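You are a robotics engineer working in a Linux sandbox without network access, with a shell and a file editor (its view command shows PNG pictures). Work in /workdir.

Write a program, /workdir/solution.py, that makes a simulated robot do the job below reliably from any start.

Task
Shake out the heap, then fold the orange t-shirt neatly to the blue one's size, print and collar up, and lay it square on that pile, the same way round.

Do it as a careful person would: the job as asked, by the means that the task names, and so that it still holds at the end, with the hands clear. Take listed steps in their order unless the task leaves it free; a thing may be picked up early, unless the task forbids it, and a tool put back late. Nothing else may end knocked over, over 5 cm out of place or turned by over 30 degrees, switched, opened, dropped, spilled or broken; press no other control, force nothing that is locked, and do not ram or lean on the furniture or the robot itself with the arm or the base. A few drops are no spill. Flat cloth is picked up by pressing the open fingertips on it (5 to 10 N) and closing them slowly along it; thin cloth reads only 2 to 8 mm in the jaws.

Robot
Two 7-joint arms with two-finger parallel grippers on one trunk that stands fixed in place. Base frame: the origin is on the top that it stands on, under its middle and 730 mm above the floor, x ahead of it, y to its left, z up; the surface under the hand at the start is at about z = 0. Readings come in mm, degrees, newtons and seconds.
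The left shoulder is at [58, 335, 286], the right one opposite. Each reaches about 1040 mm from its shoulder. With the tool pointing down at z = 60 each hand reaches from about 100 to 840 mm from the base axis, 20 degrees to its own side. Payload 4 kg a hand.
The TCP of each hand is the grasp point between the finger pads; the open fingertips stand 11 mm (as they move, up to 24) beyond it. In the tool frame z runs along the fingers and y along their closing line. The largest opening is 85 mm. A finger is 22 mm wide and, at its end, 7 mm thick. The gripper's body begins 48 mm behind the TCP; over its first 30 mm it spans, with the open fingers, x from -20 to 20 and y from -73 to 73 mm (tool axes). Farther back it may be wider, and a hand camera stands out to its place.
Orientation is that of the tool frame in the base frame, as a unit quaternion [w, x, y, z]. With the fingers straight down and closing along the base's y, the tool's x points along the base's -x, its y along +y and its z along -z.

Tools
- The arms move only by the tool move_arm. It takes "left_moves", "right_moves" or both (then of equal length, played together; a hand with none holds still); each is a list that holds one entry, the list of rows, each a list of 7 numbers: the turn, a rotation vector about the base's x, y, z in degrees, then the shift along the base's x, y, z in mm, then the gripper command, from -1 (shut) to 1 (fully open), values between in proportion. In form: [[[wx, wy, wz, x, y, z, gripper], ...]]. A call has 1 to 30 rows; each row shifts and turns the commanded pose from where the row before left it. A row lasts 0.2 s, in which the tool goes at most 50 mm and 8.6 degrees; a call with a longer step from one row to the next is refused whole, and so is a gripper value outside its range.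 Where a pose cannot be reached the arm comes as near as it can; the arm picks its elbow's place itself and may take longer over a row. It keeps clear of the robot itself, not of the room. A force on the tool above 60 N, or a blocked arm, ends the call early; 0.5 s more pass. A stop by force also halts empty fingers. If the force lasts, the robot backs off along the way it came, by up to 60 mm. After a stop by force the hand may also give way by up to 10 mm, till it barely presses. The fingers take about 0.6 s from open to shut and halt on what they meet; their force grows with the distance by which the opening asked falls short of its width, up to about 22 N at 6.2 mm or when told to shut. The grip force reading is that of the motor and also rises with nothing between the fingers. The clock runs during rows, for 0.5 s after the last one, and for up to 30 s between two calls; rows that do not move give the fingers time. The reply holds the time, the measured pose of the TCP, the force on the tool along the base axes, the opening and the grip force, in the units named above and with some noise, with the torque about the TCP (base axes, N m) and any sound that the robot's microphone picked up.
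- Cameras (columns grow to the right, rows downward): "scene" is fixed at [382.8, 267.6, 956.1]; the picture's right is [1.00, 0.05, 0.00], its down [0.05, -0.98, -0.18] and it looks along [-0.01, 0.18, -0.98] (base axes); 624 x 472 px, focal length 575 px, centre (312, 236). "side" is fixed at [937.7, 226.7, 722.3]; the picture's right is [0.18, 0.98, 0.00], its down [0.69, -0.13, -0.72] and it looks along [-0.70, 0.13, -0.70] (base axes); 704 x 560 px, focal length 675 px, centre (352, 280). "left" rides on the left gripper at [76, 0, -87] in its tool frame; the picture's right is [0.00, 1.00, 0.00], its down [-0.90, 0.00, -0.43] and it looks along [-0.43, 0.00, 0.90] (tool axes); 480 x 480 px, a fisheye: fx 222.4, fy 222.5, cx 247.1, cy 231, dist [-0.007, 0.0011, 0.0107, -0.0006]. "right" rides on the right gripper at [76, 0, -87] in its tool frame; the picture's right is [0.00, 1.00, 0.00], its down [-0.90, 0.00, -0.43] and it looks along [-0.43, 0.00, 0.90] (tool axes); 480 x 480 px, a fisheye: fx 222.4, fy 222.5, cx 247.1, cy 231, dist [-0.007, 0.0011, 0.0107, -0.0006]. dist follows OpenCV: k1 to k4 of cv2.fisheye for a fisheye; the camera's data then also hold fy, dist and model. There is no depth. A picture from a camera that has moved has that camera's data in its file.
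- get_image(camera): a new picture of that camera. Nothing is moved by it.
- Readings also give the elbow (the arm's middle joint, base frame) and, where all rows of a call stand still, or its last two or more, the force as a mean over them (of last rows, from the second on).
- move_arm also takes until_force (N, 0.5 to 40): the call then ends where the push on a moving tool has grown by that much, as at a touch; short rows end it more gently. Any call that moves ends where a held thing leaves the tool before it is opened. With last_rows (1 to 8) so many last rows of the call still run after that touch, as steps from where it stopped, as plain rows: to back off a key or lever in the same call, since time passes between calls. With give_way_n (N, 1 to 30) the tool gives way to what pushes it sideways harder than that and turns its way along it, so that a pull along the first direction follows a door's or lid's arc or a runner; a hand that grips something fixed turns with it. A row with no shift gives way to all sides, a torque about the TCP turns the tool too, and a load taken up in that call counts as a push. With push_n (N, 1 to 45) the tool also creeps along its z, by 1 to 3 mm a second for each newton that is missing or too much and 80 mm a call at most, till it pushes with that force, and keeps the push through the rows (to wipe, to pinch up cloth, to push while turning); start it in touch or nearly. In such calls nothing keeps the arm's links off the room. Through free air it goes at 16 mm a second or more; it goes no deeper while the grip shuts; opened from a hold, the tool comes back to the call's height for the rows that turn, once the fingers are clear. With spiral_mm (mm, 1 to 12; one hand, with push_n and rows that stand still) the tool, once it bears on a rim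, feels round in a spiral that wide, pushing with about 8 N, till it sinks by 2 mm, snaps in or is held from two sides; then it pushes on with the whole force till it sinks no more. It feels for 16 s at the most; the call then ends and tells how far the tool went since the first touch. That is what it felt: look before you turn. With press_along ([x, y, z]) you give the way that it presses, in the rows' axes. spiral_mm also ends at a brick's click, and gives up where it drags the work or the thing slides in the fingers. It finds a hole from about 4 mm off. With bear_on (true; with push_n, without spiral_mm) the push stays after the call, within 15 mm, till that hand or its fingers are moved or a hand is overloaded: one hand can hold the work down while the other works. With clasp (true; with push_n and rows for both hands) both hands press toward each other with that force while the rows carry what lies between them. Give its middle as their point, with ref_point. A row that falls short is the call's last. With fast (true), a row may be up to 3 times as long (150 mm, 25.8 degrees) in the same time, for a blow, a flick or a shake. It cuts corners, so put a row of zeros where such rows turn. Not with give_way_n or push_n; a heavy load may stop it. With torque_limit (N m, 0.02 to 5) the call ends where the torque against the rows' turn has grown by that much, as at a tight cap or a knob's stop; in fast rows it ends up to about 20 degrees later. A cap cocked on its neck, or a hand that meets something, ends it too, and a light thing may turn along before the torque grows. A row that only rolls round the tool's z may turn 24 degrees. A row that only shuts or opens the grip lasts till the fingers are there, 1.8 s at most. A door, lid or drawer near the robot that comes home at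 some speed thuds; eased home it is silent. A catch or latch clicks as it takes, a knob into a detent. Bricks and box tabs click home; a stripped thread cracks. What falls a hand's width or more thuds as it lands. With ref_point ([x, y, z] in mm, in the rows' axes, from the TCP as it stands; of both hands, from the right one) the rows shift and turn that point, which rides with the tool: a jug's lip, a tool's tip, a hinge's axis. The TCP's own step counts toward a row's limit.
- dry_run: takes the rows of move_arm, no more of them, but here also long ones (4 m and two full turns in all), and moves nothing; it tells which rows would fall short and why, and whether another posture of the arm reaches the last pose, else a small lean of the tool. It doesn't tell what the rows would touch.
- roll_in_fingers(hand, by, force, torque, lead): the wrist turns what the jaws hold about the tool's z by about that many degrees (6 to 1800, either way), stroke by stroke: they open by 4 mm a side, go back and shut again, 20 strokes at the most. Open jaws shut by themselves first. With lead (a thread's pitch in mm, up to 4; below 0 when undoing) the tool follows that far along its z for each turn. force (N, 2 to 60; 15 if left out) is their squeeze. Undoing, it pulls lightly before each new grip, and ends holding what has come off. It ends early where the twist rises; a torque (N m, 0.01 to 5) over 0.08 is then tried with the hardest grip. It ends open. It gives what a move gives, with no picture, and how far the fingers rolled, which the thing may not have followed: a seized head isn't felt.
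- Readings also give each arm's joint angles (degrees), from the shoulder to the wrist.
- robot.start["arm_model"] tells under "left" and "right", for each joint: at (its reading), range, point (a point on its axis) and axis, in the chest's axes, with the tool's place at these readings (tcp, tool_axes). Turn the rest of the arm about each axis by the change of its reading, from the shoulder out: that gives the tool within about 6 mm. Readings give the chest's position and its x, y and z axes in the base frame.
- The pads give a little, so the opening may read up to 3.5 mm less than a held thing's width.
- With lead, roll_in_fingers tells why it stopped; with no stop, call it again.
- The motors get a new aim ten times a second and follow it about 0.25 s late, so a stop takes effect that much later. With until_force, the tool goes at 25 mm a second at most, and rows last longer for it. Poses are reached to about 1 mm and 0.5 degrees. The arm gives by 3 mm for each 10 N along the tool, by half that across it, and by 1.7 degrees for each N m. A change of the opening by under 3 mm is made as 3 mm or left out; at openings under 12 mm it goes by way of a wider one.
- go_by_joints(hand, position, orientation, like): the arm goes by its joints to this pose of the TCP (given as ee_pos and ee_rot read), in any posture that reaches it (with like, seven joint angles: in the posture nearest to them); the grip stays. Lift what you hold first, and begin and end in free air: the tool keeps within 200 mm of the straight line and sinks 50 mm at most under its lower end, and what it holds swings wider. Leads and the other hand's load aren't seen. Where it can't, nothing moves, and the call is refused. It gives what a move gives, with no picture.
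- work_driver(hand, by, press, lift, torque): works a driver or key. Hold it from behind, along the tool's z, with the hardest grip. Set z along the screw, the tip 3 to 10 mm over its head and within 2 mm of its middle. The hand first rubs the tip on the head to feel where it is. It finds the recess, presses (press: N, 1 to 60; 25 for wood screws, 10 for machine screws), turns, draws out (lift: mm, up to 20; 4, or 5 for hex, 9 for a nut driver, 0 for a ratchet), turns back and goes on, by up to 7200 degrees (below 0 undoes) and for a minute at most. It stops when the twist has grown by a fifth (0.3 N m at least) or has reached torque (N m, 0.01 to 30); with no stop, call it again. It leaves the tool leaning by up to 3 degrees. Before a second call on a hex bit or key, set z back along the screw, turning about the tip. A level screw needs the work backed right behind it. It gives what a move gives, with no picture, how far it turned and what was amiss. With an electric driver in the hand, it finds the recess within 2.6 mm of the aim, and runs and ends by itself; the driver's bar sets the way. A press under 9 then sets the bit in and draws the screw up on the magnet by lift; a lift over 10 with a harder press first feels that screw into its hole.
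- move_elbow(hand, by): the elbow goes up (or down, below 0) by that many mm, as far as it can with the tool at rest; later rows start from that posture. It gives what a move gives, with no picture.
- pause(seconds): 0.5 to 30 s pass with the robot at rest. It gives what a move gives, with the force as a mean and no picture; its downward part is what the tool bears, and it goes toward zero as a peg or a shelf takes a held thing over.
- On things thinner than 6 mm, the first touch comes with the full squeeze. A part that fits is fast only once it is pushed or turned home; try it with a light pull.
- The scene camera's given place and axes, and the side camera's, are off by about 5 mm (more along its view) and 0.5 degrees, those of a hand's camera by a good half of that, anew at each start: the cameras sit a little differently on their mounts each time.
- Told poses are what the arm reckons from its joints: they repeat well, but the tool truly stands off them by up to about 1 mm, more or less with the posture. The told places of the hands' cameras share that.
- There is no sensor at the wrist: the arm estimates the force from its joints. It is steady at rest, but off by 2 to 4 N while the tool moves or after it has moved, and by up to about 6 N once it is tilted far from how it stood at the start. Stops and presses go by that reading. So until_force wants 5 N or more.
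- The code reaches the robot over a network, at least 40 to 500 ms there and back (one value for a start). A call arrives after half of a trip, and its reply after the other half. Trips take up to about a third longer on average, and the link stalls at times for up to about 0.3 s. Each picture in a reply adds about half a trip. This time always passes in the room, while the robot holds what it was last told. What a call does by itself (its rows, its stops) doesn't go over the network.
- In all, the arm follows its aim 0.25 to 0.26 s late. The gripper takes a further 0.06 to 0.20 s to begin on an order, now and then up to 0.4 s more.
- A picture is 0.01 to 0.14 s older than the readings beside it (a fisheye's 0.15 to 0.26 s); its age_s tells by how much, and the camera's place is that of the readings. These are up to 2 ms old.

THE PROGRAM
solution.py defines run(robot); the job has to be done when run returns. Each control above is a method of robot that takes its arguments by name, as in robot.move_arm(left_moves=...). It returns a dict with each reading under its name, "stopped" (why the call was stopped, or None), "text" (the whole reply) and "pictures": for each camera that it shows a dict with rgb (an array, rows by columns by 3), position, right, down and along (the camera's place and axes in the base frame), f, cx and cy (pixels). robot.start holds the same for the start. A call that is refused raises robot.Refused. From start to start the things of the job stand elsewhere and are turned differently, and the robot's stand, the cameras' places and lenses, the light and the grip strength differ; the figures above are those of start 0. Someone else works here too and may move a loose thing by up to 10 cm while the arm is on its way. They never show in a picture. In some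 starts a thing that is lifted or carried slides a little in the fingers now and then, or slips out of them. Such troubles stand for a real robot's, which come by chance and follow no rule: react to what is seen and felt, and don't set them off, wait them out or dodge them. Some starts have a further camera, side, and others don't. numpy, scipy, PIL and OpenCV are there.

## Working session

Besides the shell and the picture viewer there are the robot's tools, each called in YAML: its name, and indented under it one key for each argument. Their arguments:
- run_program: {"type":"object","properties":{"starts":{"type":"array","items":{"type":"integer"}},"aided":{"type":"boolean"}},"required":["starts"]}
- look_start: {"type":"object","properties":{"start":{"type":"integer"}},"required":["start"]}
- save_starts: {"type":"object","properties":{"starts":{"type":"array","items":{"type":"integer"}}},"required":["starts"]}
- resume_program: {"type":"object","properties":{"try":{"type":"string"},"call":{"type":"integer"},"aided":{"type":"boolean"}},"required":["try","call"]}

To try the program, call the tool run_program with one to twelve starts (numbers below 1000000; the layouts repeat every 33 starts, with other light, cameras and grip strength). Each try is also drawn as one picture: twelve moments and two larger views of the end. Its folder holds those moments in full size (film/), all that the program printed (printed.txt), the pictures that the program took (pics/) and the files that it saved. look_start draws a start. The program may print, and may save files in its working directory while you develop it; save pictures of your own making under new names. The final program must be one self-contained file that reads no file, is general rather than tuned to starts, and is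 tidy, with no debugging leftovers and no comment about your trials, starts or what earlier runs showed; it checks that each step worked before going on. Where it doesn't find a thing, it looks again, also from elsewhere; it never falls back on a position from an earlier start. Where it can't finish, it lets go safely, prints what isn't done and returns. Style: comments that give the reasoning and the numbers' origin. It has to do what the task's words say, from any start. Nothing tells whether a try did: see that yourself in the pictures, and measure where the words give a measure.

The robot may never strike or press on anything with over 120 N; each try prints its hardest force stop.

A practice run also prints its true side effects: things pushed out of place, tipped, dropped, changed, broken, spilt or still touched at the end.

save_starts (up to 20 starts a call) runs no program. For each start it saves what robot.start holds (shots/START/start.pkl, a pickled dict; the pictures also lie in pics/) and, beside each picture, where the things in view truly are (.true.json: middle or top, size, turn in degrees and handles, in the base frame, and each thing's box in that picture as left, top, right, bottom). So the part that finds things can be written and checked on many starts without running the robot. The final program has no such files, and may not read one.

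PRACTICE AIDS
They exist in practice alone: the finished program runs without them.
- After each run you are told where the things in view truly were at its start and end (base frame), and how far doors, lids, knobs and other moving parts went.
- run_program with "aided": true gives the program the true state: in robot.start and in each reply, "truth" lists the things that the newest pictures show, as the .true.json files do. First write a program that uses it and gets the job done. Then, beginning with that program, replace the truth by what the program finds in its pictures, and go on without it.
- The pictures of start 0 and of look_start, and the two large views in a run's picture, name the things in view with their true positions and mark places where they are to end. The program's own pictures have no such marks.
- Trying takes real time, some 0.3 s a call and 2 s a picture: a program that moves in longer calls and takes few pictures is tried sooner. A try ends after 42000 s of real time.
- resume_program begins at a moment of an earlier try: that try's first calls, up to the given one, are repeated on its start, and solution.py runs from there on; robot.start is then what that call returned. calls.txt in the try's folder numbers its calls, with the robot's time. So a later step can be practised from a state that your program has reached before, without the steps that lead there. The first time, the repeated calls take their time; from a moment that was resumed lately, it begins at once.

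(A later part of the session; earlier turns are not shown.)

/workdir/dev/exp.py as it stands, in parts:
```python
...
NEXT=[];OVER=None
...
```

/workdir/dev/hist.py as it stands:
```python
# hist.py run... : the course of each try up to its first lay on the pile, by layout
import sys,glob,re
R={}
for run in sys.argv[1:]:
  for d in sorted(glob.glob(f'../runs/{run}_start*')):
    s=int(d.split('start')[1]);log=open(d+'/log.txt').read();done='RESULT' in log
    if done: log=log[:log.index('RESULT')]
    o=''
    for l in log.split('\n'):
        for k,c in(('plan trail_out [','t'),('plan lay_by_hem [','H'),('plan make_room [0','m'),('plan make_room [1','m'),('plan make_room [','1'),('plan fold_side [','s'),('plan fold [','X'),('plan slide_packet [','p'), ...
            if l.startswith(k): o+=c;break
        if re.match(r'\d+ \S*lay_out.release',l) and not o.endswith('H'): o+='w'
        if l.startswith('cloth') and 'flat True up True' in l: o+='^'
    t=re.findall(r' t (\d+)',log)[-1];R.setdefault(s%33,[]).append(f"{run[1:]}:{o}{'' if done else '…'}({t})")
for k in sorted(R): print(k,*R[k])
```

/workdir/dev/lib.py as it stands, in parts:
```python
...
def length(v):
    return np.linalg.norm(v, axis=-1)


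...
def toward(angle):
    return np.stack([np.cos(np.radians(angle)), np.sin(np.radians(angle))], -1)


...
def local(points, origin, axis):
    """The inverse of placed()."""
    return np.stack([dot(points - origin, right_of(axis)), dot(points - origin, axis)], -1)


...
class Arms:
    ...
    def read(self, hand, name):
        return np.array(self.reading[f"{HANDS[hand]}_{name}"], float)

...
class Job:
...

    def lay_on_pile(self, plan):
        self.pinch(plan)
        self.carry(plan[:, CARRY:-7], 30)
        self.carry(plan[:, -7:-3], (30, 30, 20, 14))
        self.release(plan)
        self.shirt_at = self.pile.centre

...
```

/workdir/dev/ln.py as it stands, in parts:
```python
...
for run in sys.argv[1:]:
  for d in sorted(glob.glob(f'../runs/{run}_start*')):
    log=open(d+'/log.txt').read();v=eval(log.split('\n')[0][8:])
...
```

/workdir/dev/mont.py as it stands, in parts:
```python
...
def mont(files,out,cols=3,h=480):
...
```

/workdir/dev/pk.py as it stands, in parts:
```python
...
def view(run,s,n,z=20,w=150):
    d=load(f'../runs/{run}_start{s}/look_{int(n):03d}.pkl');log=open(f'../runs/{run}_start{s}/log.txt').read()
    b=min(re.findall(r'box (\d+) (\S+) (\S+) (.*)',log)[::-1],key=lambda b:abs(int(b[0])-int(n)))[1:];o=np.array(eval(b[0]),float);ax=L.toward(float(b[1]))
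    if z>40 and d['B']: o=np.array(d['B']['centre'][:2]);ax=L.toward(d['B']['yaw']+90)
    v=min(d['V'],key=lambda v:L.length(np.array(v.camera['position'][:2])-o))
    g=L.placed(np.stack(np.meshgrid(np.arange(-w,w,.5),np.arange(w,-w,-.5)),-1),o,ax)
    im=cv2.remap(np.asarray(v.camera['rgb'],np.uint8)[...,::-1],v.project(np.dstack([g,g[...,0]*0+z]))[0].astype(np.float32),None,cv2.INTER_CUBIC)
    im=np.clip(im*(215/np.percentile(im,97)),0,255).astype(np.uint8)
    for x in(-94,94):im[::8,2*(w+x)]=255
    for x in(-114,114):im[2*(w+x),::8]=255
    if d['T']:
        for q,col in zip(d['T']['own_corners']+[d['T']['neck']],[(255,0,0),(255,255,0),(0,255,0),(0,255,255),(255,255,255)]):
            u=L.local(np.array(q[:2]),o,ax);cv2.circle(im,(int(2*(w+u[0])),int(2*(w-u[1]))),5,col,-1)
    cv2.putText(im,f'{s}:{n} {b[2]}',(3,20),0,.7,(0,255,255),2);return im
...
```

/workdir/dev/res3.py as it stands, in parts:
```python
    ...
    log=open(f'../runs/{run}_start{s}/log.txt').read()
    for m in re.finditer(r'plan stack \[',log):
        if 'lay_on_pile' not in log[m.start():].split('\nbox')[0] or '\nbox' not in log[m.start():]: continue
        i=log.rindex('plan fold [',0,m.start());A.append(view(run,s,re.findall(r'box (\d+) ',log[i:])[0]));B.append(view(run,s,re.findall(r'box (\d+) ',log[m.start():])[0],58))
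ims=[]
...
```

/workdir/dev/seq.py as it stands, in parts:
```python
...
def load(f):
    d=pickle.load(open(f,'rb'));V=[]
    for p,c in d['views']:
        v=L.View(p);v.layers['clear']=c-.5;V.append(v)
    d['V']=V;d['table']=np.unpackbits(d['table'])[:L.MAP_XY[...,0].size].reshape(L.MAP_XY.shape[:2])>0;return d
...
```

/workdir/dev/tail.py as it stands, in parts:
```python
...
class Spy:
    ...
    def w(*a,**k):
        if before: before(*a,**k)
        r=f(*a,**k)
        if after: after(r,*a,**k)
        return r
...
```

run_program:
  starts: [366,369,372,374,379,380,381,383,384,388,373,390]
  aided: true

```text
start 366: the program ran to its end; ended at 434 s after 165 calls; force stops 0; side effects: wt tee is still touched; picture: runs/019_start366/film.png
truly, at the start (base frame, mm): orange t-shirt middle [590.0, 329.0, 32.0], its own corners (two of the hem, then the upper outer ends) [[629.0, 378.0, 1.0], [591.0, 338.0, 2.0], [492.0, 374.0, 1.0], [678.0, 320.0, 1.0]], the middle of its top edge [519.0, 272.0, 4.0], 20% lying open; folded blue t-shirt middle [356.0, 478.0, 31.0], turned 109.0 degrees; folded green t-shirt middle [359.0, 484.0, 10.0], turned 106.0 degrees
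truly, at the end (base frame, mm): orange t-shirt middle [372.0, 485.0, 55.0], its own corners (two of the hem, then the upper outer ends) [[317.0, 457.0, 64.0], [312.0, 497.0, 59.0], [314.0, 474.0, 51.0], [360.0, 467.0, 57.0]], the middle of its top edge [297.0, 466.0, 51.0], 23% lying open; folded blue t-shirt middle [348.0, 475.0, 31.0], turned 108.0 degrees; folded green t-shirt middle [351.0, 482.0, 10.0], turned 105.0 degrees

start 369: the program ran to its end; ended at 356 s after 147 calls; force stops 0; side effects: none; picture: runs/019_start369/film.png
truly, at the start (base frame, mm): orange t-shirt middle [435.0, -525.0, 32.0], its own corners (two of the hem, then the upper outer ends) [[474.0, -574.0, 1.0], [444.0, -528.0, 2.0], [501.0, -440.0, 1.0], [406.0, -609.0, 1.0]], the middle of its top edge [396.0, -443.0, 4.0], 19% lying open; folded blue t-shirt middle [628.0, -257.0, 31.0], turned 38.0 degrees
truly, at the end (base frame, mm): orange t-shirt middle [631.0, -257.0, 55.0], its own corners (two of the hem, then the upper outer ends) [[560.0, -217.0, 49.0], [626.0, -189.0, 55.0], [642.0, -225.0, 47.0], [570.0, -283.0, 50.0]], the middle of its top edge [565.0, -151.0, 36.0], 29% lying open; folded blue t-shirt middle [627.0, -255.0, 31.0], turned 38.0 degrees; folded green t-shirt middle [639.0, -247.0, 10.0], turned 35.0 degrees
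truly, parts that move: iron heat dial turns from 0 (shut) to 270 (open) degrees: 0 at the start, 0 to 0 on the way, 0 at the end

start 372: the program ran to its end; ended at 381 s after 120 calls; force stops 0; side effects: none; picture: runs/019_start372/film.png
truly, at the start (base frame, mm): orange t-shirt middle [564.0, -24.0, 32.0], its own corners (two of the hem, then the upper outer ends) [[626.0, -21.0, 1.0], [572.0, -19.0, 2.0], [534.0, 79.0, 1.0], [615.0, -97.0, 1.0]], the middle of its top edge [474.0, -8.0, 4.0], 19% lying open; folded blue t-shirt middle [624.0, 192.0, 31.0], turned 95.0 degrees; folded green t-shirt middle [622.0, 198.0, 10.0], turned 92.0 degrees; iron heat dial middle [715.0, -600.0, 209.0], turned to 0.0 degrees (shut 0.0, open 270.0); iron middle [730.0, -600.0, 206.0], turned -180.0 degrees
truly, at the end (base frame, mm): orange t-shirt middle [597.0, 197.0, 57.0], its own corners (two of the hem, then the upper outer ends) [[656.0, 188.0, 43.0], [528.0, 223.0, 55.0], [557.0, 169.0, 43.0], [536.0, 120.0, 43.0]], the middle of its top edge [497.0, 171.0, 2.0], 26% lying open; folded blue t-shirt middle [624.0, 192.0, 31.0], turned 95.0 degrees; folded green t-shirt middle [622.0, 198.0, 10.0], turned 92.0 degrees
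truly, parts that move: iron heat dial turns from 0 (shut) to 270 (open) degrees: 0 at the start, 0 to 0 on the way, 0 at the end

start 374: the program ran to its end; ended at 373 s after 154 calls; force stops 0; side effects: none; picture: runs/019_start374/film.png
truly, at the start (base frame, mm): orange t-shirt middle [647.0, 357.0, 32.0], its own corners (two of the hem, then the upper outer ends) [[703.0, 384.0, 1.0], [652.0, 365.0, 2.0], [577.0, 439.0, 1.0], [722.0, 311.0, 1.0]], the middle of its top edge [558.0, 336.0, 4.0], 19% lying open; folded blue t-shirt middle [408.0, 550.0, 31.0], turned 144.0 degrees; folded green t-shirt middle [404.0, 551.0, 10.0], turned 141.0 degrees
truly, at the end (base frame, mm): orange t-shirt middle [410.0, 555.0, 56.0], its own corners (two of the hem, then the upper outer ends) [[391.0, 523.0, 48.0], [332.0, 545.0, 48.0], [323.0, 542.0, 46.0], [355.0, 520.0, 45.0]], the middle of its top edge [339.0, 448.0, 40.0], 32% lying open; folded blue t-shirt middle [406.0, 548.0, 31.0], turned 144.0 degrees; folded green t-shirt middle [402.0, 548.0, 10.0], turned 141.0 degrees

start 379: the program ran to its end; ended at 361 s after 155 calls; force stops 0; side effects: wt tee is still touched; picture: runs/019_start379/film.png
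truly, at the start (base frame, mm): orange t-shirt middle [575.0, -11.0, 32.0], its own corners (two of the hem, then the upper outer ends) [[637.0, -18.0, 1.0], [584.0, -7.0, 2.0], [560.0, 95.0, 1.0], [615.0, -91.0, 1.0]], the middle of its top edge [489.0, 18.0, 4.0], 19% lying open; iron heat dial middle [665.0, -600.0, 209.0], turned to 0.0 degrees (shut 0.0, open 270.0); folded blue t-shirt middle [582.0, 212.0, 31.0], turned 76.0 degrees; iron middle [680.0, -600.0, 206.0], turned -180.0 degrees; folded green t-shirt middle [586.0, 221.0, 10.0], turned 73.0 degrees
truly, at the end (base frame, mm): orange t-shirt middle [366.0, 110.0, 14.0], its own corners (two of the hem, then the upper outer ends) [[285.0, 356.0, 19.0], [296.0, 198.0, 2.0], [495.0, -63.0, 9.0], [425.0, 70.0, 15.0]], the middle of its top edge [387.0, -29.0, 14.0], 41% lying open; folded blue t-shirt middle [582.0, 212.0, 31.0], turned 76.0 degrees; folded green t-shirt middle [586.0, 221.0, 10.0], turned 73.0 degrees
truly, parts that move: iron heat dial turns from 0 (shut) to 270 (open) degrees: 0 at the start, 0 to 0 on the way, 0 at the end
Starting over: the shirt is not folded neatly.

start 380: the program ran to its end; ended at 298 s after 132 calls; force stops 0; side effects: none; picture: runs/019_start380/film.png
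truly, at the start (base frame, mm): orange t-shirt middle [446.0, 237.0, 32.0], its own corners (two of the hem, then the upper outer ends) [[479.0, 289.0, 1.0], [446.0, 246.0, 2.0], [344.0, 271.0, 1.0], [534.0, 237.0, 1.0]], the middle of its top edge [381.0, 172.0, 4.0], 20% lying open; folded blue t-shirt middle [316.0, 461.0, 31.0], turned 142.0 degrees; folded green t-shirt middle [312.0, 462.0, 10.0], turned 140.0 degrees
truly, at the end (base frame, mm): orange t-shirt middle [325.0, 466.0, 54.0], its own corners (two of the hem, then the upper outer ends) [[302.0, 392.0, 50.0], [254.0, 440.0, 50.0], [263.0, 478.0, 51.0], [372.0, 416.0, 50.0]], the middle of its top edge [258.0, 359.0, 42.0], 28% lying open; folded blue t-shirt middle [315.0, 459.0, 31.0], turned 142.0 degrees; folded green t-shirt middle [311.0, 461.0, 10.0], turned 140.0 degrees

start 381: the program ran to its end; ended at 441 s after 182 calls; force stops 0; side effects: wt tee is still touched; picture: runs/019_start381/film.png
truly, at the start (base frame, mm): orange t-shirt middle [539.0, -37.0, 32.0], its own corners (two of the hem, then the upper outer ends) [[594.0, -10.0, 1.0], [544.0, -30.0, 2.0], [469.0, 45.0, 1.0], [615.0, -83.0, 1.0]], the middle of its top edge [450.0, -59.0, 4.0], 19% lying open; folded blue t-shirt middle [434.0, 218.0, 31.0], turned 94.0 degrees; folded green t-shirt middle [432.0, 224.0, 10.0], turned 92.0 degrees
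truly, at the end (base frame, mm): orange t-shirt middle [457.0, -40.0, 16.0], its own corners (two of the hem, then the upper outer ends) [[423.0, -103.0, 24.0], [347.0, -217.0, 13.0], [285.0, -114.0, 5.0], [642.0, 73.0, 16.0]], the middle of its top edge [420.0, -27.0, 39.0], 39% lying open; folded blue t-shirt middle [434.0, 218.0, 31.0], turned 95.0 degrees; folded green t-shirt middle [432.0, 224.0, 10.0], turned 92.0 degrees; iron heat dial middle [615.0, -600.0, 209.0], turned to 0.0 degrees (shut 0.0, open 270.0); iron middle [630.0, -600.0, 206.0], turned -180.0 degrees; linen napkin middle [168.0, -602.0, 131.0], its own corners [[335.0, -441.0, 132.0], [31.0, -437.0, 134.0], [14.0, -744.0, 131.0], [319.0, -748.0, 131.0]], 100% lying open
truly, parts that move: iron heat dial turns from 0 (shut) to 270 (open) degrees: 0 at the start, 0 to 0 on the way, 0 at the end
Starting over: the shirt is not folded neatly.

start 383: the program ran to its end; ended at 407 s after 185 calls; force stops 0; side effects: wt tee is still touched; picture: runs/019_start383/film.png
truly, at the start (base frame, mm): orange t-shirt middle [435.0, -88.0, 32.0], its own corners (two of the hem, then the upper outer ends) [[496.0, -77.0, 1.0], [442.0, -82.0, 2.0], [391.0, 10.0, 1.0], [495.0, -154.0, 1.0]], the middle of its top edge [343.0, -85.0, 4.0], 20% lying open; folded blue t-shirt middle [379.0, 193.0, 31.0], turned 83.0 degrees; iron heat dial middle [515.0, -600.0, 209.0], turned to 0.0 degrees (shut 0.0, open 270.0); folded green t-shirt middle [382.0, 208.0, 10.0], turned 80.0 degrees; iron middle [530.0, -600.0, 206.0], turned -180.0 degrees
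truly, at the end (base frame, mm): orange t-shirt middle [374.0, 206.0, 70.0], its own corners (two of the hem, then the upper outer ends) [[437.0, 163.0, 46.0], [371.0, 334.0, 10.0], [292.0, 187.0, 87.0], [321.0, 173.0, 44.0]], the middle of its top edge [284.0, 212.0, 83.0], 30% lying open; folded blue t-shirt middle [415.0, 197.0, 31.0], turned 98.0 degrees; folded green t-shirt middle [412.0, 200.0, 10.0], turned 95.0 degrees
truly, parts that move: iron heat dial turns from 0 (shut) to 270 (open) degrees: 0 at the start, 0 to 0 on the way, 0 at the end

start 384: the program ran to its end; ended at 416 s after 166 calls; force stops 0; side effects: wt tee is still touched; picture: runs/019_start384/film.png
truly, at the start (base frame, mm): orange t-shirt middle [552.0, -114.0, 32.0], its own corners (two of the hem, then the upper outer ends) [[614.0, -117.0, 1.0], [560.0, -109.0, 2.0], [532.0, -8.0, 1.0], [595.0, -191.0, 1.0]], the middle of its top edge [464.0, -89.0, 4.0], 20% lying open; folded blue t-shirt middle [569.0, 221.0, 31.0], turned 94.0 degrees; folded green t-shirt middle [568.0, 228.0, 10.0], turned 91.0 degrees; linen napkin middle [218.0, -602.0, 131.0], its own corners [[385.0, -441.0, 132.0], [81.0, -437.0, 134.0], [63.0, -744.0, 131.0], [368.0, -749.0, 131.0]], 100% lying open
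truly, at the end (base frame, mm): orange t-shirt middle [673.0, 219.0, 177.0], its own corners (two of the hem, then the upper outer ends) [[658.0, 201.0, 239.0], [647.0, 272.0, 241.0], [679.0, 201.0, 207.0], [658.0, 252.0, 235.0]], the middle of its top edge [647.0, 230.0, 225.0], 9% lying open; folded blue t-shirt middle [567.0, 218.0, 31.0], turned 93.0 degrees; folded green t-shirt middle [566.0, 225.0, 10.0], turned 90.0 degrees
truly, parts that move: iron heat dial turns from 0 (shut) to 270 (open) degrees: 0 at the start, 0 to 0 on the way, 0 at the end

start 388: the program ran to its end; ended at 418 s after 171 calls; force stops 0; side effects: wt tee is still touched; picture: runs/019_start388/film.png
truly, at the start (base frame, mm): orange t-shirt middle [474.0, 251.0, 32.0], its own corners (two of the hem, then the upper outer ends) [[508.0, 302.0, 1.0], [474.0, 260.0, 2.0], [372.0, 287.0, 1.0], [562.0, 249.0, 1.0]], the middle of its top edge [407.0, 188.0, 4.0], 20% lying open; folded blue t-shirt middle [287.0, 497.0, 31.0], turned 135.0 degrees; folded green t-shirt middle [281.0, 505.0, 10.0], turned 132.0 degrees
truly, at the end (base frame, mm): orange t-shirt middle [366.0, 550.0, 144.0], its own corners (two of the hem, then the upper outer ends) [[383.0, 501.0, 209.0], [333.0, 444.0, 71.0], [278.0, 632.0, 224.0], [419.0, 524.0, 109.0]], the middle of its top edge [362.0, 515.0, 208.0], 17% lying open; folded blue t-shirt middle [294.0, 490.0, 31.0], turned 131.0 degrees; folded green t-shirt middle [286.0, 500.0, 10.0], turned 128.0 degrees
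truly, parts that move: iron heat dial turns from 0 (shut) to 270 (open) degrees: 0 at the start, 0 to 0 on the way, 0 at the end

start 373: the program ran to its end; ended at 376 s after 142 calls; force stops 0; side effects: none; picture: runs/019_start373/film.png
truly, at the start (base frame, mm): orange t-shirt middle [322.0, -376.0, 32.0], its own corners (two of the hem, then the upper outer ends) [[351.0, -431.0, 1.0], [330.0, -381.0, 2.0], [403.0, -305.0, 1.0], [278.0, -453.0, 1.0]], the middle of its top edge [298.0, -288.0, 4.0], 20% lying open; folded blue t-shirt middle [451.0, -195.0, 31.0], turned 48.0 degrees; folded green t-shirt middle [455.0, -189.0, 10.0], turned 46.0 degrees
truly, at the end (base frame, mm): orange t-shirt middle [459.0, -203.0, 55.0], its own corners (two of the hem, then the upper outer ends) [[384.0, -186.0, 54.0], [441.0, -138.0, 51.0], [462.0, -180.0, 55.0], [407.0, -198.0, 58.0]], the middle of its top edge [361.0, -128.0, 42.0], 29% lying open; folded blue t-shirt middle [456.0, -199.0, 31.0], turned 49.0 degrees; folded green t-shirt middle [454.0, -192.0, 10.0], turned 49.0 degrees
truly, parts that move: iron heat dial turns from 0 (shut) to 270 (open) degrees: 0 at the start, 0 to 0 on the way, 0 at the end; rear wheel turns from 0 (shut) to 360 (open) degrees: 0 at the start, 0 to 0 on the way, 0 at the end

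start 390: the program ran to its end; ended at 478 s after 164 calls; force stops 0; side effects: wt pile is still touched; wt tee is still touched; picture: runs/019_start390/film.png
truly, at the start (base frame, mm): orange t-shirt middle [601.0, 377.0, 32.0], its own corners (two of the hem, then the upper outer ends) [[641.0, 425.0, 1.0], [603.0, 386.0, 2.0], [504.0, 424.0, 1.0], [689.0, 366.0, 1.0]], the middle of its top edge [529.0, 321.0, 4.0], 20% lying open; folded blue t-shirt middle [377.0, 584.0, 31.0], turned 152.0 degrees; folded green t-shirt middle [373.0, 585.0, 10.0], turned 149.0 degrees; linen napkin middle [686.0, -236.0, 131.0], its own corners [[690.0, -5.0, 132.0], [472.0, -216.0, 134.0], [677.0, -446.0, 131.0], [896.0, -234.0, 131.0]], 100% lying open
truly, at the end (base frame, mm): orange t-shirt middle [359.0, 540.0, 50.0], its own corners (two of the hem, then the upper outer ends) [[341.0, 454.0, 43.0], [295.0, 494.0, 46.0], [325.0, 543.0, 45.0], [383.0, 515.0, 57.0]], the middle of its top edge [322.0, 452.0, 7.0], 28% lying open; folded blue t-shirt middle [377.0, 584.0, 30.0], turned 152.0 degrees; folded green t-shirt middle [373.0, 585.0, 10.0], turned 149.0 degrees
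```

```bash
cd /workdir/runs; for d in 019_start*; do echo "== $d"; grep -E "^(RESULT|NEXT|CHECK|SETBACK|HALT|plan (stack \[|draw_|check_)|Traceback)" $d/log.txt | grep -v "no room for the next" | cut -c1-110; done; cd ../dev; OMP_NUM_THREADS=1 python hist.py 019
```

```text
== 019_start366
plan stack [0,16] 6/6
plan draw_home [0] 2/2
plan draw_home [0] 2/2
RESULT misfit 12 off [5,5] turn -3 [193,225] out 4 full 0.96 print 158
CHECK passed
NEXT {'TOW_BITE': 34.0, 'TOW_Z': 34.0, 'TOW_WIPE': 25.0, 'TOW_WIDTH': 55, 'OVER': 35}
plan check_stack [0,0] 4/4
HALT
== 019_start369
plan stack [0,0] 4/4
plan draw_home [1] 2/2
RESULT misfit 13 off [3,9] turn -2 [185,231] out 3 full 0.96 print 153
CHECK passed
NEXT {'TOW_BITE': 40.0, 'TOW_Z': 25.0, 'TOW_WIPE': 40.0, 'TOW_WIDTH': 60, 'OVER': 20}
plan check_stack - NO18
RESULT misfit 12 off [3,8] turn -2 [185,231] out 4 full 0.96 print 152
CHECK passed
== 019_start372
plan stack [0,8] 5/5
HALT
== 019_start373
plan stack [0,4] 4/4
plan draw_home [1] 2/2
RESULT misfit 13 off [-2,9] turn 3 [184,231] out 5 full 0.96 print 158
CHECK passed
== 019_start374
plan stack [3,0] 3/6
plan draw_home [0] 2/2
RESULT misfit 12 off [0,7] turn -1 [201,238] out 5 full 0.94 print 159
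CHECK passed
NEXT {'TOW_BITE': 34.0, 'TOW_Z': 34.0, 'TOW_WIPE': 25.0, 'TOW_WIDTH': 55, 'OVER': None}
plan check_stack - NO261
RESULT misfit 12 off [0,7] turn -1 [201,238] out 5 full 0.94 print 159
CHECK passed
== 019_start379
plan stack [0,6] 4/4
plan draw_home [1] 1/1
SETBACK the shirt is not folded neatly
NEXT {'TOW_BITE': 50.0, 'TOW_Z': 22.0, 'TOW_WIPE': 45.0, 'TOW_WIDTH': 60, 'OVER': 35}
SETBACK the shirt is not folded neatly
HALT
== 019_start380
plan stack [0,0] 3/3
plan draw_home [0] 2/2
RESULT misfit 6 off [2,3] turn 1 [183,227] out 5 full 0.95 print 154
CHECK passed
NEXT {'TOW_BITE': 34.0, 'TOW_Z': 34.0, 'TOW_WIPE': 25.0, 'TOW_WIDTH': 55, 'OVER': 20}
plan check_stack - NO44
RESULT misfit 7 off [2,3] turn 2 [182,226] out 8 full 0.96 print 153
CHECK passed
== 019_start381
plan stack [0,5] 2/6
plan draw_home [1] 1/1
SETBACK the shirt is not folded neatly
NEXT {'TOW_BITE': 50.0, 'TOW_Z': 22.0, 'TOW_WIPE': 45.0, 'TOW_WIDTH': 60, 'OVER': 20}
SETBACK the shirt is not folded neatly
HALT
== 019_start383
plan stack [0,5] 2/6
plan draw_home [1] 2/2
plan draw_home [1] 2/2
RESULT misfit 13 off [1,5] turn -1 [198,238] out 5 full 0.95 print 153
CHECK passed
NEXT {'TOW_BITE': 40.0, 'TOW_Z': 25.0, 'TOW_WIPE': 40.0, 'TOW_WIDTH': 60, 'OVER': None}
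plan check_stack [0,6] 10/10
HALT
== 019_start384
plan stack [0,2] 3/3
plan draw_home [0] 2/2
plan draw_home [0] 2/2
RESULT misfit 9 off [-2,4] turn 1 [197,222] out 4 full 0.96 print 161
CHECK passed
NEXT {'TOW_BITE': 40.0, 'TOW_Z': 25.0, 'TOW_WIPE': 40.0, 'TOW_WIDTH': 60, 'OVER': 35}
plan check_stack [0,0] 5/5
HALT
== 019_start388
plan stack [0,16] 5/5
plan draw_home [0] 2/2
plan draw_home [0] 2/2
RESULT misfit 14 off [4,10] turn -1 [188,228] out 8 full 0.94 print 168
CHECK passed
NEXT {'TOW_BITE': 50.0, 'TOW_Z': 22.0, 'TOW_WIPE': 45.0, 'TOW_WIDTH': 60, 'OVER': None}
plan check_stack [0,0] 11/11
HALT
== 019_start390
plan stack [3,0] 4/7
plan draw_home [0] 2/2
HALT
3 19:twwH^HsssXP(414)
6 19:twwHsssXpP(348)
9 19:ttwwH^HssXP…(381)
10 19:twHsssXpP(347)
11 19:twwH^HsssXpP(367)
16 19:ttwHssXP!!tt…(360)
17 19:twHsssXpP(291)
18 19:twwH^HsssXppP!!t…(441)
20 19:twwHHsssXpP(380)
21 19:twwH^HssXP(392)
25 19:twwHs1s11XP(396)
27 19:twwH^H1HHsssXpP…(478)
```

```bash
cd /workdir/dev; export OMP_NUM_THREADS=1; cat > res4.py <<'E'
# res4.py run h [starts...] : packet on the table, then every look at it on the pile, up to the first check
import sys,re
from pk import *
run,h=sys.argv[1],int(sys.argv[2]);ims=[]
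for s in sys.argv[3:] or [d.split('start')[1] for d in sorted(glob.glob(f'../runs/{run}_start*'))]:
    log=open(f'../runs/{run}_start{s}/log.txt').read()
    for m in re.finditer(r'plan stack \[',log):
        rest=re.split(r'\n(?:RESULT|SETBACK the [sfc]|NEXT|HALT)',log[m.start():])[0]
        if 'lay_on_pile' not in rest.split('\nbox')[0] or '\nbox' not in rest: continue
        i=log.rindex('plan fold [',0,m.start());ns=list(dict.fromkeys(re.findall(r'box (\d+) ',rest)))
        ims+=[view(run,s,re.findall(r'box (\d+) ',log[i:])[0]),view(run,s,ns[0],58,170),view(run,s,ns[-1],58)]
ims=[cv2.resize(i,(600,600)) for i in ims]
mont(ims,'m.png',6,h)
E
python res4.py 019 290; for s in 379 381 384 388; do echo == $s; awk '/^plan stack \[/{f=1} f' ../runs/019_start$s/log.txt | grep -E "^(box|plan draw|SETB|RESULT)|draw_home|check_top" | grep -v "get_image\|photograph" | sed 's/ real [0-9]*//' | cut -c1-150 | head -16; done
```

```text
== 379
box 102 [549,218] 162 [211,193] out 12 full 0.92
plan draw_home [1] 1/1
105 draw_home.pinch [6] t 260.2 | [400,490] z384.9 F[-2,-1,0] w44.8 | [616,188] z76.9 F[3,-2,8] w8.0 
108 draw_home.carry [7] t 262.5 | [400,490] z384.9 F[-2,-1,0] w44.8 | [657,192] z99.0 F[1,2,0] w7.0 
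111 draw_home.release [11] t 265.7 | [400,490] z384.7 F[-2,-1,0] w44.8 | [672,187] z187.8 F[2,2,0] w55.0 
box 116 [577,218] 169 [209,232] out 15 full 0.91
box 119 [577,218] 169 [209,232] out 15 full 0.92
SETBACK the shirt is not folded neatly
box 122 [577,217] 169 [209,232] out 14 full 0.92
SETBACK the shirt is not folded neatly
box 136 [584,214] 168 [183,221] out 2 full 0.95
box 144 [587,216] 167 [179,219] out 1 full 0.96
== 381
box 143 [394,211] -174 [222,204] out 11 full 0.91
plan draw_home [1] 1/1
146 draw_home.pinch [7] t 377.2 | [400,490] z384.1 F[-1,-2,1] w45.5 | [465,215] z75.0 F[2,0,7] w7.3 
149 draw_home.carry [6] t 379.4 | [400,490] z384.1 F[-1,-2,1] w45.5 | [506,216] z90.2 F[-1,1,-2] w6.8 
152 draw_home.release [13] t 383.0 | [400,490] z384.0 F[-1,-2,1] w45.5 | [555,218] z179.4 F[0,-1,-1] w60.1 
box 157 [422,208] -179 [220,231] out 21 full 0.90
box 160 [422,207] -178 [219,230] out 21 full 0.91
SETBACK the shirt is not folded neatly
box 163 [421,208] -179 [219,232] out 21 full 0.90
SETBACK the shirt is not folded neatly
box 176 [429,210] -175 [176,211] out 1 full 0.96
== 384
box 118 [531,215] -175 [199,193] out 4 full 0.94
plan draw_home [0] 2/2
123 draw_home.pinch [7] t 352.7 | [594,220] z68.7 F[3,-2,5] w5.1 | [399,-490] z384.7 F[0,1,0] w44.8 
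126 draw_home.carry [8] t 356.1 | [649,226] z91.7 F[-2,-1,-1] w5.1 | [399,-490] z384.8 F[0,1,0] w44.8 
129 draw_home.release [13] t 360.6 | [700,229] z181.8 F[-2,-2,1] w60.5 | [399,-490] z384.7 F[0,1,0] w44.8 
box 134 [565,222] -177 [199,224] out 4 full 0.96
plan draw_home [0] 2/2
140 draw_home.pinch [7] t 378.8 | [644,225] z69.0 F[0,-2,5] w4.3 | [400,-490] z385.4 F[1,-2,1] w44.8 
143 draw_home.carry [4] t 381.3 | [648,225] z91.9 F[-2,-1,2] w4.1 | [400,-490] z385.3 F[1,-2,1] w44.8 
146 draw_home.release [13] t 385.8 | [700,228] z182.1 F[0,-2,-1] w59.9 | [400,-490] z385.4 F[1,-2,1] w44.8 
box 151 [571,220] -176 [196,222] out 5 full 0.96
box 154 [571,221] -176 [197,222] out 4 full 0.96
RESULT misfit 9 off [-2,4] turn 1 [197,222] out 4 full 0.96 print 161
box 157 [571,220] -176 [197,222] out 4 full 0.96
== 388
box 121 [259,474] -142 [188,212] out 8 full 0.90
plan draw_home [0] 2/2
126 draw_home.pinch [6] t 358.9 | [324,523] z69.2 F[3,3,7] w5.9 | [400,-490] z384.2 F[-2,0,-1] w45.5 
129 draw_home.carry [7] t 361.6 | [342,557] z100.6 F[0,-2,0] w5.3 | [400,-490] z384.2 F[-2,0,-1] w45.5 
132 draw_home.release [11] t 365.1 | [355,570] z191.4 F[-2,-3,-1] w55.1 | [400,-490] z384.2 F[-2,0,-1] w45.5 
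box 137 [273,491] -135 [187,228] out 10 full 0.94
plan draw_home [0] 2/2
145 draw_home.pinch [7] t 383.5 | [336,552] z69.4 F[3,0,8] w4.0 | [400,-490] z384.6 F[0,-1,0] w45.5 
148 draw_home.carry [4] t 385.7 | [342,558] z100.7 F[-2,0,0] w4.0 | [400,-490] z384.6 F[0,-1,0] w45.5 
151 draw_home.release [11] t 389.2 | [354,570] z191.3 F[0,-1,-1] w54.8 | [400,-490] z384.6 F[0,-1,0] w45.5 
box 156 [277,496] -135 [188,227] out 8 full 0.94
box 159 [277,495] -135 [188,228] out 8 full 0.94
RESULT misfit 14 off [4,10] turn -1 [188,228] out 8 full 0.94 print 168
box 162 [277,496] -135 [188,227] out 8 full 0.94
```

View /workdir/dev/m.png

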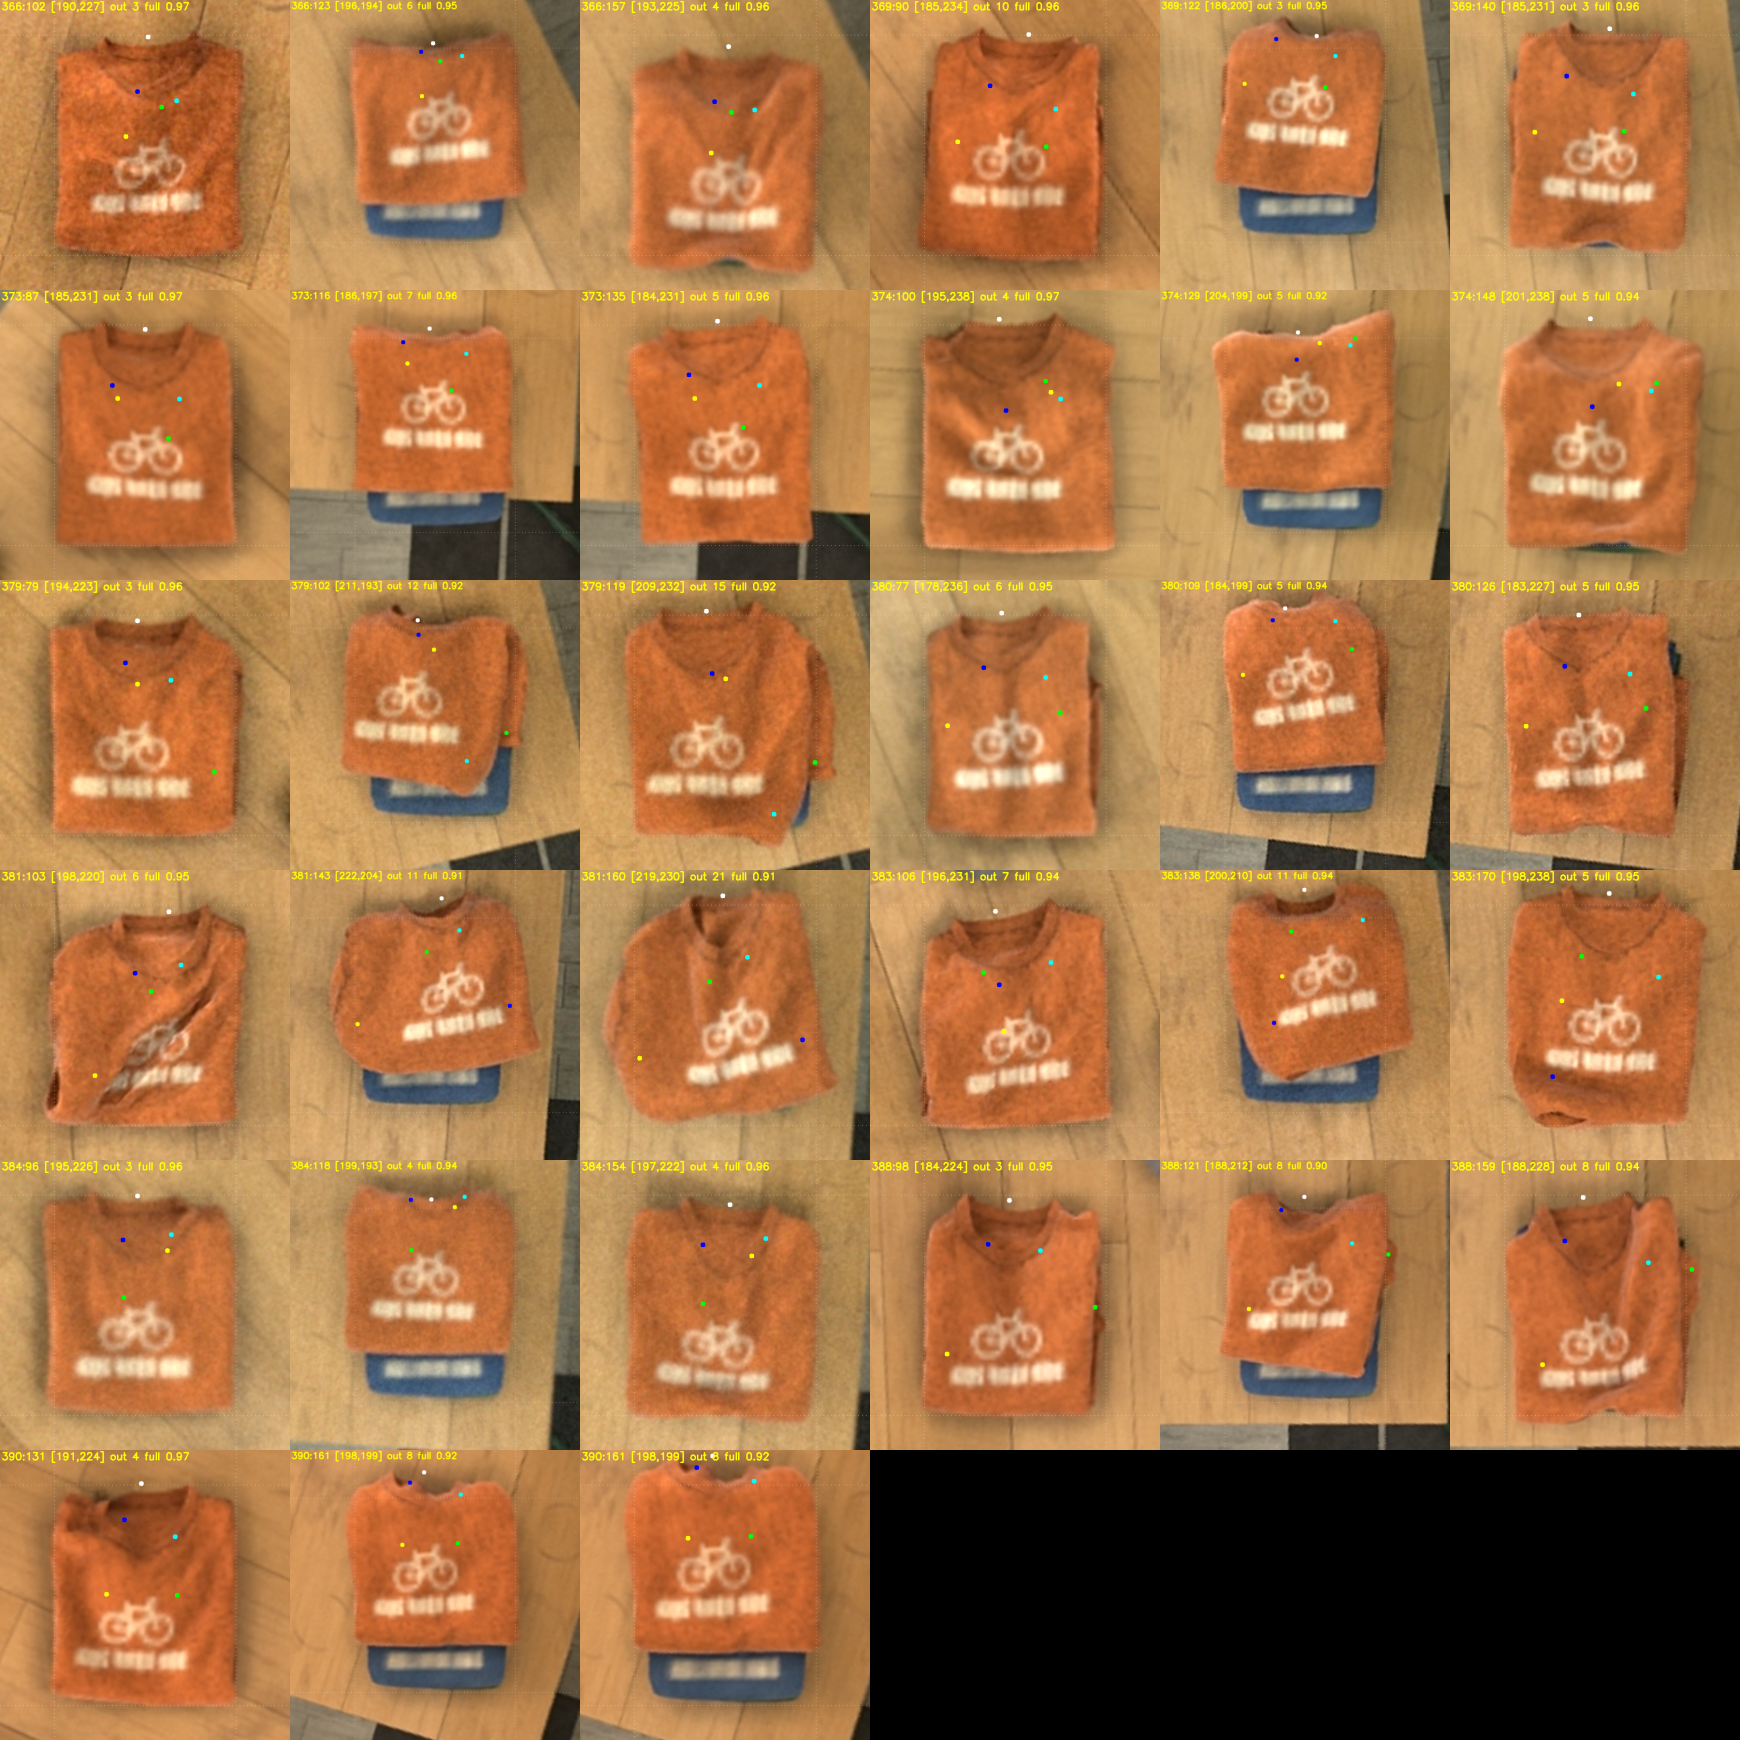

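```bash
cd /workdir/dev; export OMP_NUM_THREADS=1; cat > hd.py <<'E'
# hd.py run... : hem corners against the pinch of each transfer, and how they hang
import sys,glob,re,pickle,numpy as np,lib as L
for run in sys.argv[1:]:
  for d in sorted(glob.glob(f'../runs/{run}_start*')):
    log=open(d+'/log.txt').read()
    if 'ONE_STACK' in log[:200]:continue
    for m in re.finditer(r'plan stack (\[\S+)',log):
        a,b=log[:m.start()],log[m.end():]
        if 'lay_on_pile.carry' not in b.split('\nbox')[0] or '#T' not in b: continue
        bx=[x for x in re.findall(r'box (\d+) (\S+) (\S+) (\S+)',a)];pl=bx[-1]
        bx=[x for x in bx if L.length(np.array(eval(x[1]))-eval(pl[1]))>60][-1];c,ax,sz=np.array(eval(bx[1]),float),L.toward(float(bx[2])),eval(bx[3]);f=c-ax*sz[1]/2
        def at(tag,k=0):
            r=re.findall(tag+r' .*?\| (\S+) z(\S+) F(\S+) w(\S+) \| (\S+) z(\S+) F(\S+) w(\S+).*\n.*\n(?: +!.*\n)* +#T (\S+) (\S+)',b.split('\nbox')[0])[k]
            return np.array([eval(r[0])+[float(r[1])],eval(r[4])+[float(r[5])]]),(r[3],r[7]),np.array(eval(r[8])),(eval(r[2])[2],eval(r[6])[2])
        T0=np.array(pickle.load(open(d+'/look_%03d.pkl'%int(bx[0]),'rb'))['T']['own_corners']);h0=L.local(T0[:2,:2],f,ax);o=np.argsort(-h0[:,0])
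        _,w0,_,F=at('touch_down',-1);p1,w1,T1,_=at('lay_on_pile.pinch');p2,w2,T2,_=at('lay_on_pile.carry');p3,w3,T3,_=at('lay_on_pile.carry',-1)
        ok=L.length(T3[o]-p3)
        print(run[1:],d.split('start')[1],m.group(1),sz,'hem',*np.rint(h0[o]).astype(int),'F',F,'open',w0[0][:2],'grip',*w1,'z1',T1[o,2],'| hang dz',(T2[o,2]-p2[:,2]).astype(int),'grip',*w2,'| laid d',ok.astype(int),'DROP' if ok.max()>105 else '')
E
python hd.py 014 015 016 019
```

```text
14 270 [0,0] [188, 220] hem [ 39 168] [-35 178] F (5, 7) open 76 grip 8.7 8.7 z1 [22 24] | hang dz [-6 -9] grip 8.4 8.4 | laid d [32 51] 
14 270 [0,2] [175, 225] hem [ 11 172] [-17 176] F (6, 6) open 76 grip 9.1 8.7 z1 [24 25] | hang dz [  0 -13] grip 8.7 8.7 | laid d [61 60] 
14 271 [0,1] [171, 225] hem [ 11 167] [-17 174] F (6, 6) open 81 grip 9.2 6.8 z1 [16 25] | hang dz [-24 -22] grip 8.8 6.5 | laid d [66 71] 
14 275 [1,8] [189, 431] hem [15 11] [-25  31] F (12, 6) open 71 grip 8.3 7.1 z1 [25 11] | hang dz [ -10 -186] grip 7.7 6.5 | laid d [102  62] 
14 275 [2,2] [192, 432] hem [19 11] [-25  17] F (7, 6) open 71 grip 7.1 7.1 z1 [19 17] | hang dz [-23  -9] grip 6.8 6.8 | laid d [115 108] DROP
14 281 [0,0] [178, 232] hem [ 26 181] [-23 172] F (5, 9) open 80 grip 8.8 8.4 z1 [23 16] | hang dz [-7 -9] grip 8.8 8.0 | laid d [53 50] 
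14 283 [0,6] [180, 223] hem [ 23 179] [-15 177] F (9, 2) open 76 grip 9.5 10.3 z1 [22 15] | hang dz [ -9 -10] grip 9.1 9.5 | laid d [56 53] 
14 283 [0,13] [184, 430] hem [26 28] [-26  14] F (3, 10) open 76 grip 8.0 8.4 z1 [ 4 11] | hang dz [-42 -29] grip 6.8 7.6 | laid d [112 121] DROP
14 285 [0,0] [176, 226] hem [ 23 164] [-23 172] F (5, 5) open 80 grip 8.8 9.5 z1 [19 26] | hang dz [-13  -4] grip 8.8 9.5 | laid d [49 60] 
14 290 [0,0] [204, 216] hem [ 51 181] [-21 173] F (9, 6) open 66 grip 8.8 7.2 z1 [10 14] | hang dz [-27 -21] grip 8.0 6.0 | laid d [39 63] 
14 292 [0,5] [200, 222] hem [ 23 187] [-21 191] F (5, 7) open 80 grip 7.7 9.2 z1 [33 32] | hang dz [0 4] grip 7.1 8.8 | laid d [43 71] 
14 294 [0,0] [171, 216] hem [ 25 158] [-17 172] F (10, 8) open 70 grip 8.8 8.0 z1 [15  9] | hang dz [-24 -28] grip 8.4 7.2 | laid d [59 65] 
14 294 [0,0] [170, 220] hem [ 24 165] [-14 167] F (10, 6) open 76 grip 7.6 8.8 z1 [10  4] | hang dz [-26 -35] grip 6.8 8.4 | laid d [54 75] 
15 300 [0,13] [200, 216] hem [ 48 186] [-26 192] F (8, 11) open 70 grip 8.4 10.5 z1 [26 26] | hang dz [ 0 -7] grip 7.6 9.2 | laid d [23 60] 
15 303 [0,0] [181, 218] hem [ 34 189] [-27 194] F (6, 7) open 70 grip 8.4 8.8 z1 [17 32] | hang dz [-16  -3] grip 7.9 8.4 | laid d [39 42] 
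15 306 [0,8] [192, 215] hem [ 25 192] [-42 179] F (6, 8) open 70 grip 7.2 8.8 z1 [27 24] | hang dz [ -6 -12] grip 6.5 7.2 | laid d [60 34] 
15 317 [0,1] [207, 207] hem [ 53 189] [-64 211] F (5, 7) open 61 grip 9.4 10.1 z1 [36  7] | hang dz [  3 -32] grip 8.2 9.4 | laid d [28 38] 
15 318 [0,8] [180, 209] hem [ 32 183] [-18 184] F (6, 5) open 61 grip 8.2 7.9 z1 [20 28] | hang dz [-13  -8] grip 7.6 7.3 | laid d [46 45] 
15 322 [0,2] [183, 218] hem [ 30 181] [-39 189] F (8, 7) open 71 grip 9.6 8.3 z1 [20 26] | hang dz [-8 -8] grip 9.0 8.0 | laid d [51 29] 
16 331 [3,2] [184, 234] hem [ 38 156] [-54 165] F (8, 5) open 85 grip 7.9 8.9 z1 [20 20] | hang dz [-24  -2] grip 7.3 8.2 | laid d [81 29] 
16 334 [0,2] [182, 225] hem [ 40 180] [-24 168] F (4, 6) open 79 grip 9.3 8.7 z1 [27 20] | hang dz [ 2 -9] grip 8.7 8.4 | laid d [41 58] 
16 340 [0,4] [201, 231] hem [ 55 154] [-22 177] F (5, 10) open 85 grip 10.0 9.6 z1 [ 8 20] | hang dz [-26  -6] grip 9.2 8.4 | laid d [42 68] 
16 342 [0,0] [188, 216] hem [ 38 171] [-22 188] F (10, 7) open 76 grip 6.8 8.8 z1 [12 17] | hang dz [-28 -13] grip 6.5 8.0 | laid d [51 52] 
16 343 [2,6] [202, 228] hem [ 48 156] [-39 161] F (10, 5) open 86 grip 7.6 8.1 z1 [10  2] | hang dz [-199  -27] grip 7.1 7.1 | laid d [149  51] DROP
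16 344 [0,6] [198, 218] hem [ 30 180] [-27 183] F (8, 8) open 76 grip 8.6 9.8 z1 [20 22] | hang dz [-12  -4] grip 8.2 9.4 | laid d [50 41] 
16 344 [0,2] [181, 227] hem [ 30 172] [-34 175] F (4, 4) open 85 grip 10.5 10.9 z1 [24 23] | hang dz [ -1 -17] grip 10.1 9.8 | laid d [51 43] 
16 345 [0,0] [194, 221] hem [ 47 186] [-23 174] F (4, 8) open 80 grip 7.1 8.0 z1 [21 24] | hang dz [-13 -12] grip 6.8 7.7 | laid d [35 53] 
16 345 [0,2] [188, 217] hem [ 36 188] [-43 184] F (6, 7) open 75 grip 8.3 8.8 z1 [26 21] | hang dz [ -3 -17] grip 8.3 8.0 | laid d [43 33] 
16 349 [0,6] [184, 231] hem [ 16 172] [-33 177] F (10, 6) open 85 grip 9.1 10.6 z1 [18 25] | hang dz [-16   0] grip 8.7 9.9 | laid d [70 40] 
16 353 [0,0] [185, 228] hem [ 25 185] [ -9 183] F (8, 8) open 85 grip 10.3 8.1 z1 [26 22] | hang dz [ -8 -12] grip 9.9 6.9 | laid d [54 68] 
16 353 [0,0] [183, 228] hem [ 36 170] [-34 181] F (6, 6) open 85 grip 9.9 9.9 z1 [26 21] | hang dz [-8 -7] grip 8.7 9.7 | laid d [44 40] 
16 354 [0,4] [180, 227] hem [ 30 160] [-28 175] F (3, 7) open 85 grip 9.5 9.5 z1 [21 23] | hang dz [-8 -3] grip 9.5 9.1 | laid d [48 54] 
16 354 [0,4] [188, 231] hem [ 51 170] [-22 166] F (4, 6) open 85 grip 9.5 9.9 z1 [23 27] | hang dz [-11  -4] grip 9.1 9.5 | laid d [34 69] 
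16 357 [5,0] [188, 236] hem [ 33 154] [-38 168] F (6, 4) open 85 grip 8.1 10.4 z1 [ 9 24] | hang dz [-204   -5] grip 7.0 9.2 | laid d [128  42] DROP
16 357 [5,0] [189, 238] hem [ 29 171] [-36 162] F (5, 3) open 85 grip 10.7 10.7 z1 [25 16] | hang dz [-7 -5] grip 10.4 10.0 | laid d [52 50] 
16 358 [0,7] [197, 221] hem [ 73 161] [-23 169] F (8, 8) open 82 grip 8.1 8.4 z1 [ 9 14] | hang dz [-28 -16] grip 7.3 8.1 | laid d [30 62] 
19 366 [0,16] [190, 227] hem [ 33 159] [ -8 169] F (6, 9) open 85 grip 8.3 9.5 z1 [17 21] | hang dz [-15  -9] grip 8.0 9.2 | laid d [42 87] 
19 369 [0,0] [186, 230] hem [ 37 151] [-30 177] F (5, 8) open 85 grip 9.9 11.2 z1 [16 27] | hang dz [-11  -6] grip 9.6 10.4 | laid d [50 46] 
19 372 [0,8] [186, 225] hem [ 39 166] [  3 155] F (11, 8) open 81 grip 8.2 8.2 z1 [19 10] | hang dz [ -18 -189] grip 7.9 7.9 | laid d [ 52 151] DROP
19 373 [0,4] [182, 231] hem [ 36 156] [-34 170] F (4, 8) open 85 grip 9.9 10.2 z1 [12 20] | hang dz [-18  -9] grip 9.3 9.9 | laid d [46 54] 
19 374 [3,0] [198, 241] hem [ 49 161] [ -7 150] F (7, 5) open 85 grip 8.9 10.0 z1 [16 16] | hang dz [-15 -18] grip 8.1 9.2 | laid d [37 80] 
19 379 [0,6] [194, 223] hem [ 27 158] [-20 176] F (8, 6) open 81 grip 6.4 9.0 z1 [22 19] | hang dz [-167  -13] grip 4.8 8.3 | laid d [150  58] DROP
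19 380 [0,0] [180, 235] hem [ 33 165] [-29 170] F (6, 5) open 85 grip 9.1 7.6 z1 [20 22] | hang dz [-12  -7] grip 8.7 7.2 | laid d [48 44] 
19 381 [0,5] [197, 225] hem [ 32 163] [-16 154] F (7, 10) open 80 grip 7.7 6.4 z1 [16 21] | hang dz [ -31 -204] grip 7.3 5.9 | laid d [ 56 208] DROP
19 383 [0,5] [196, 228] hem [ 40 170] [-12 152] F (6, 10) open 85 grip 10.0 8.1 z1 [26  6] | hang dz [ -19 -124] grip 9.6 7.2 | laid d [ 41 112] DROP
19 384 [0,2] [195, 226] hem [ 27 186] [-23 180] F (9, 7) open 85 grip 8.1 8.4 z1 [26 28] | hang dz [ -5 -10] grip 8.1 8.1 | laid d [52 59] 
19 388 [0,16] [184, 224] hem [ 26 168] [-28 175] F (8, 11) open 80 grip 7.6 8.9 z1 [ 9 15] | hang dz [-26 -15] grip 7.3 7.9 | laid d [77 66] 
19 390 [3,0] [191, 224] hem [ 34 173] [-17 192] F (7, 5) open 81 grip 8.7 9.3 z1 [24 33] | hang dz [-5 -4] grip 8.4 8.7 | laid d [46 57] 
```

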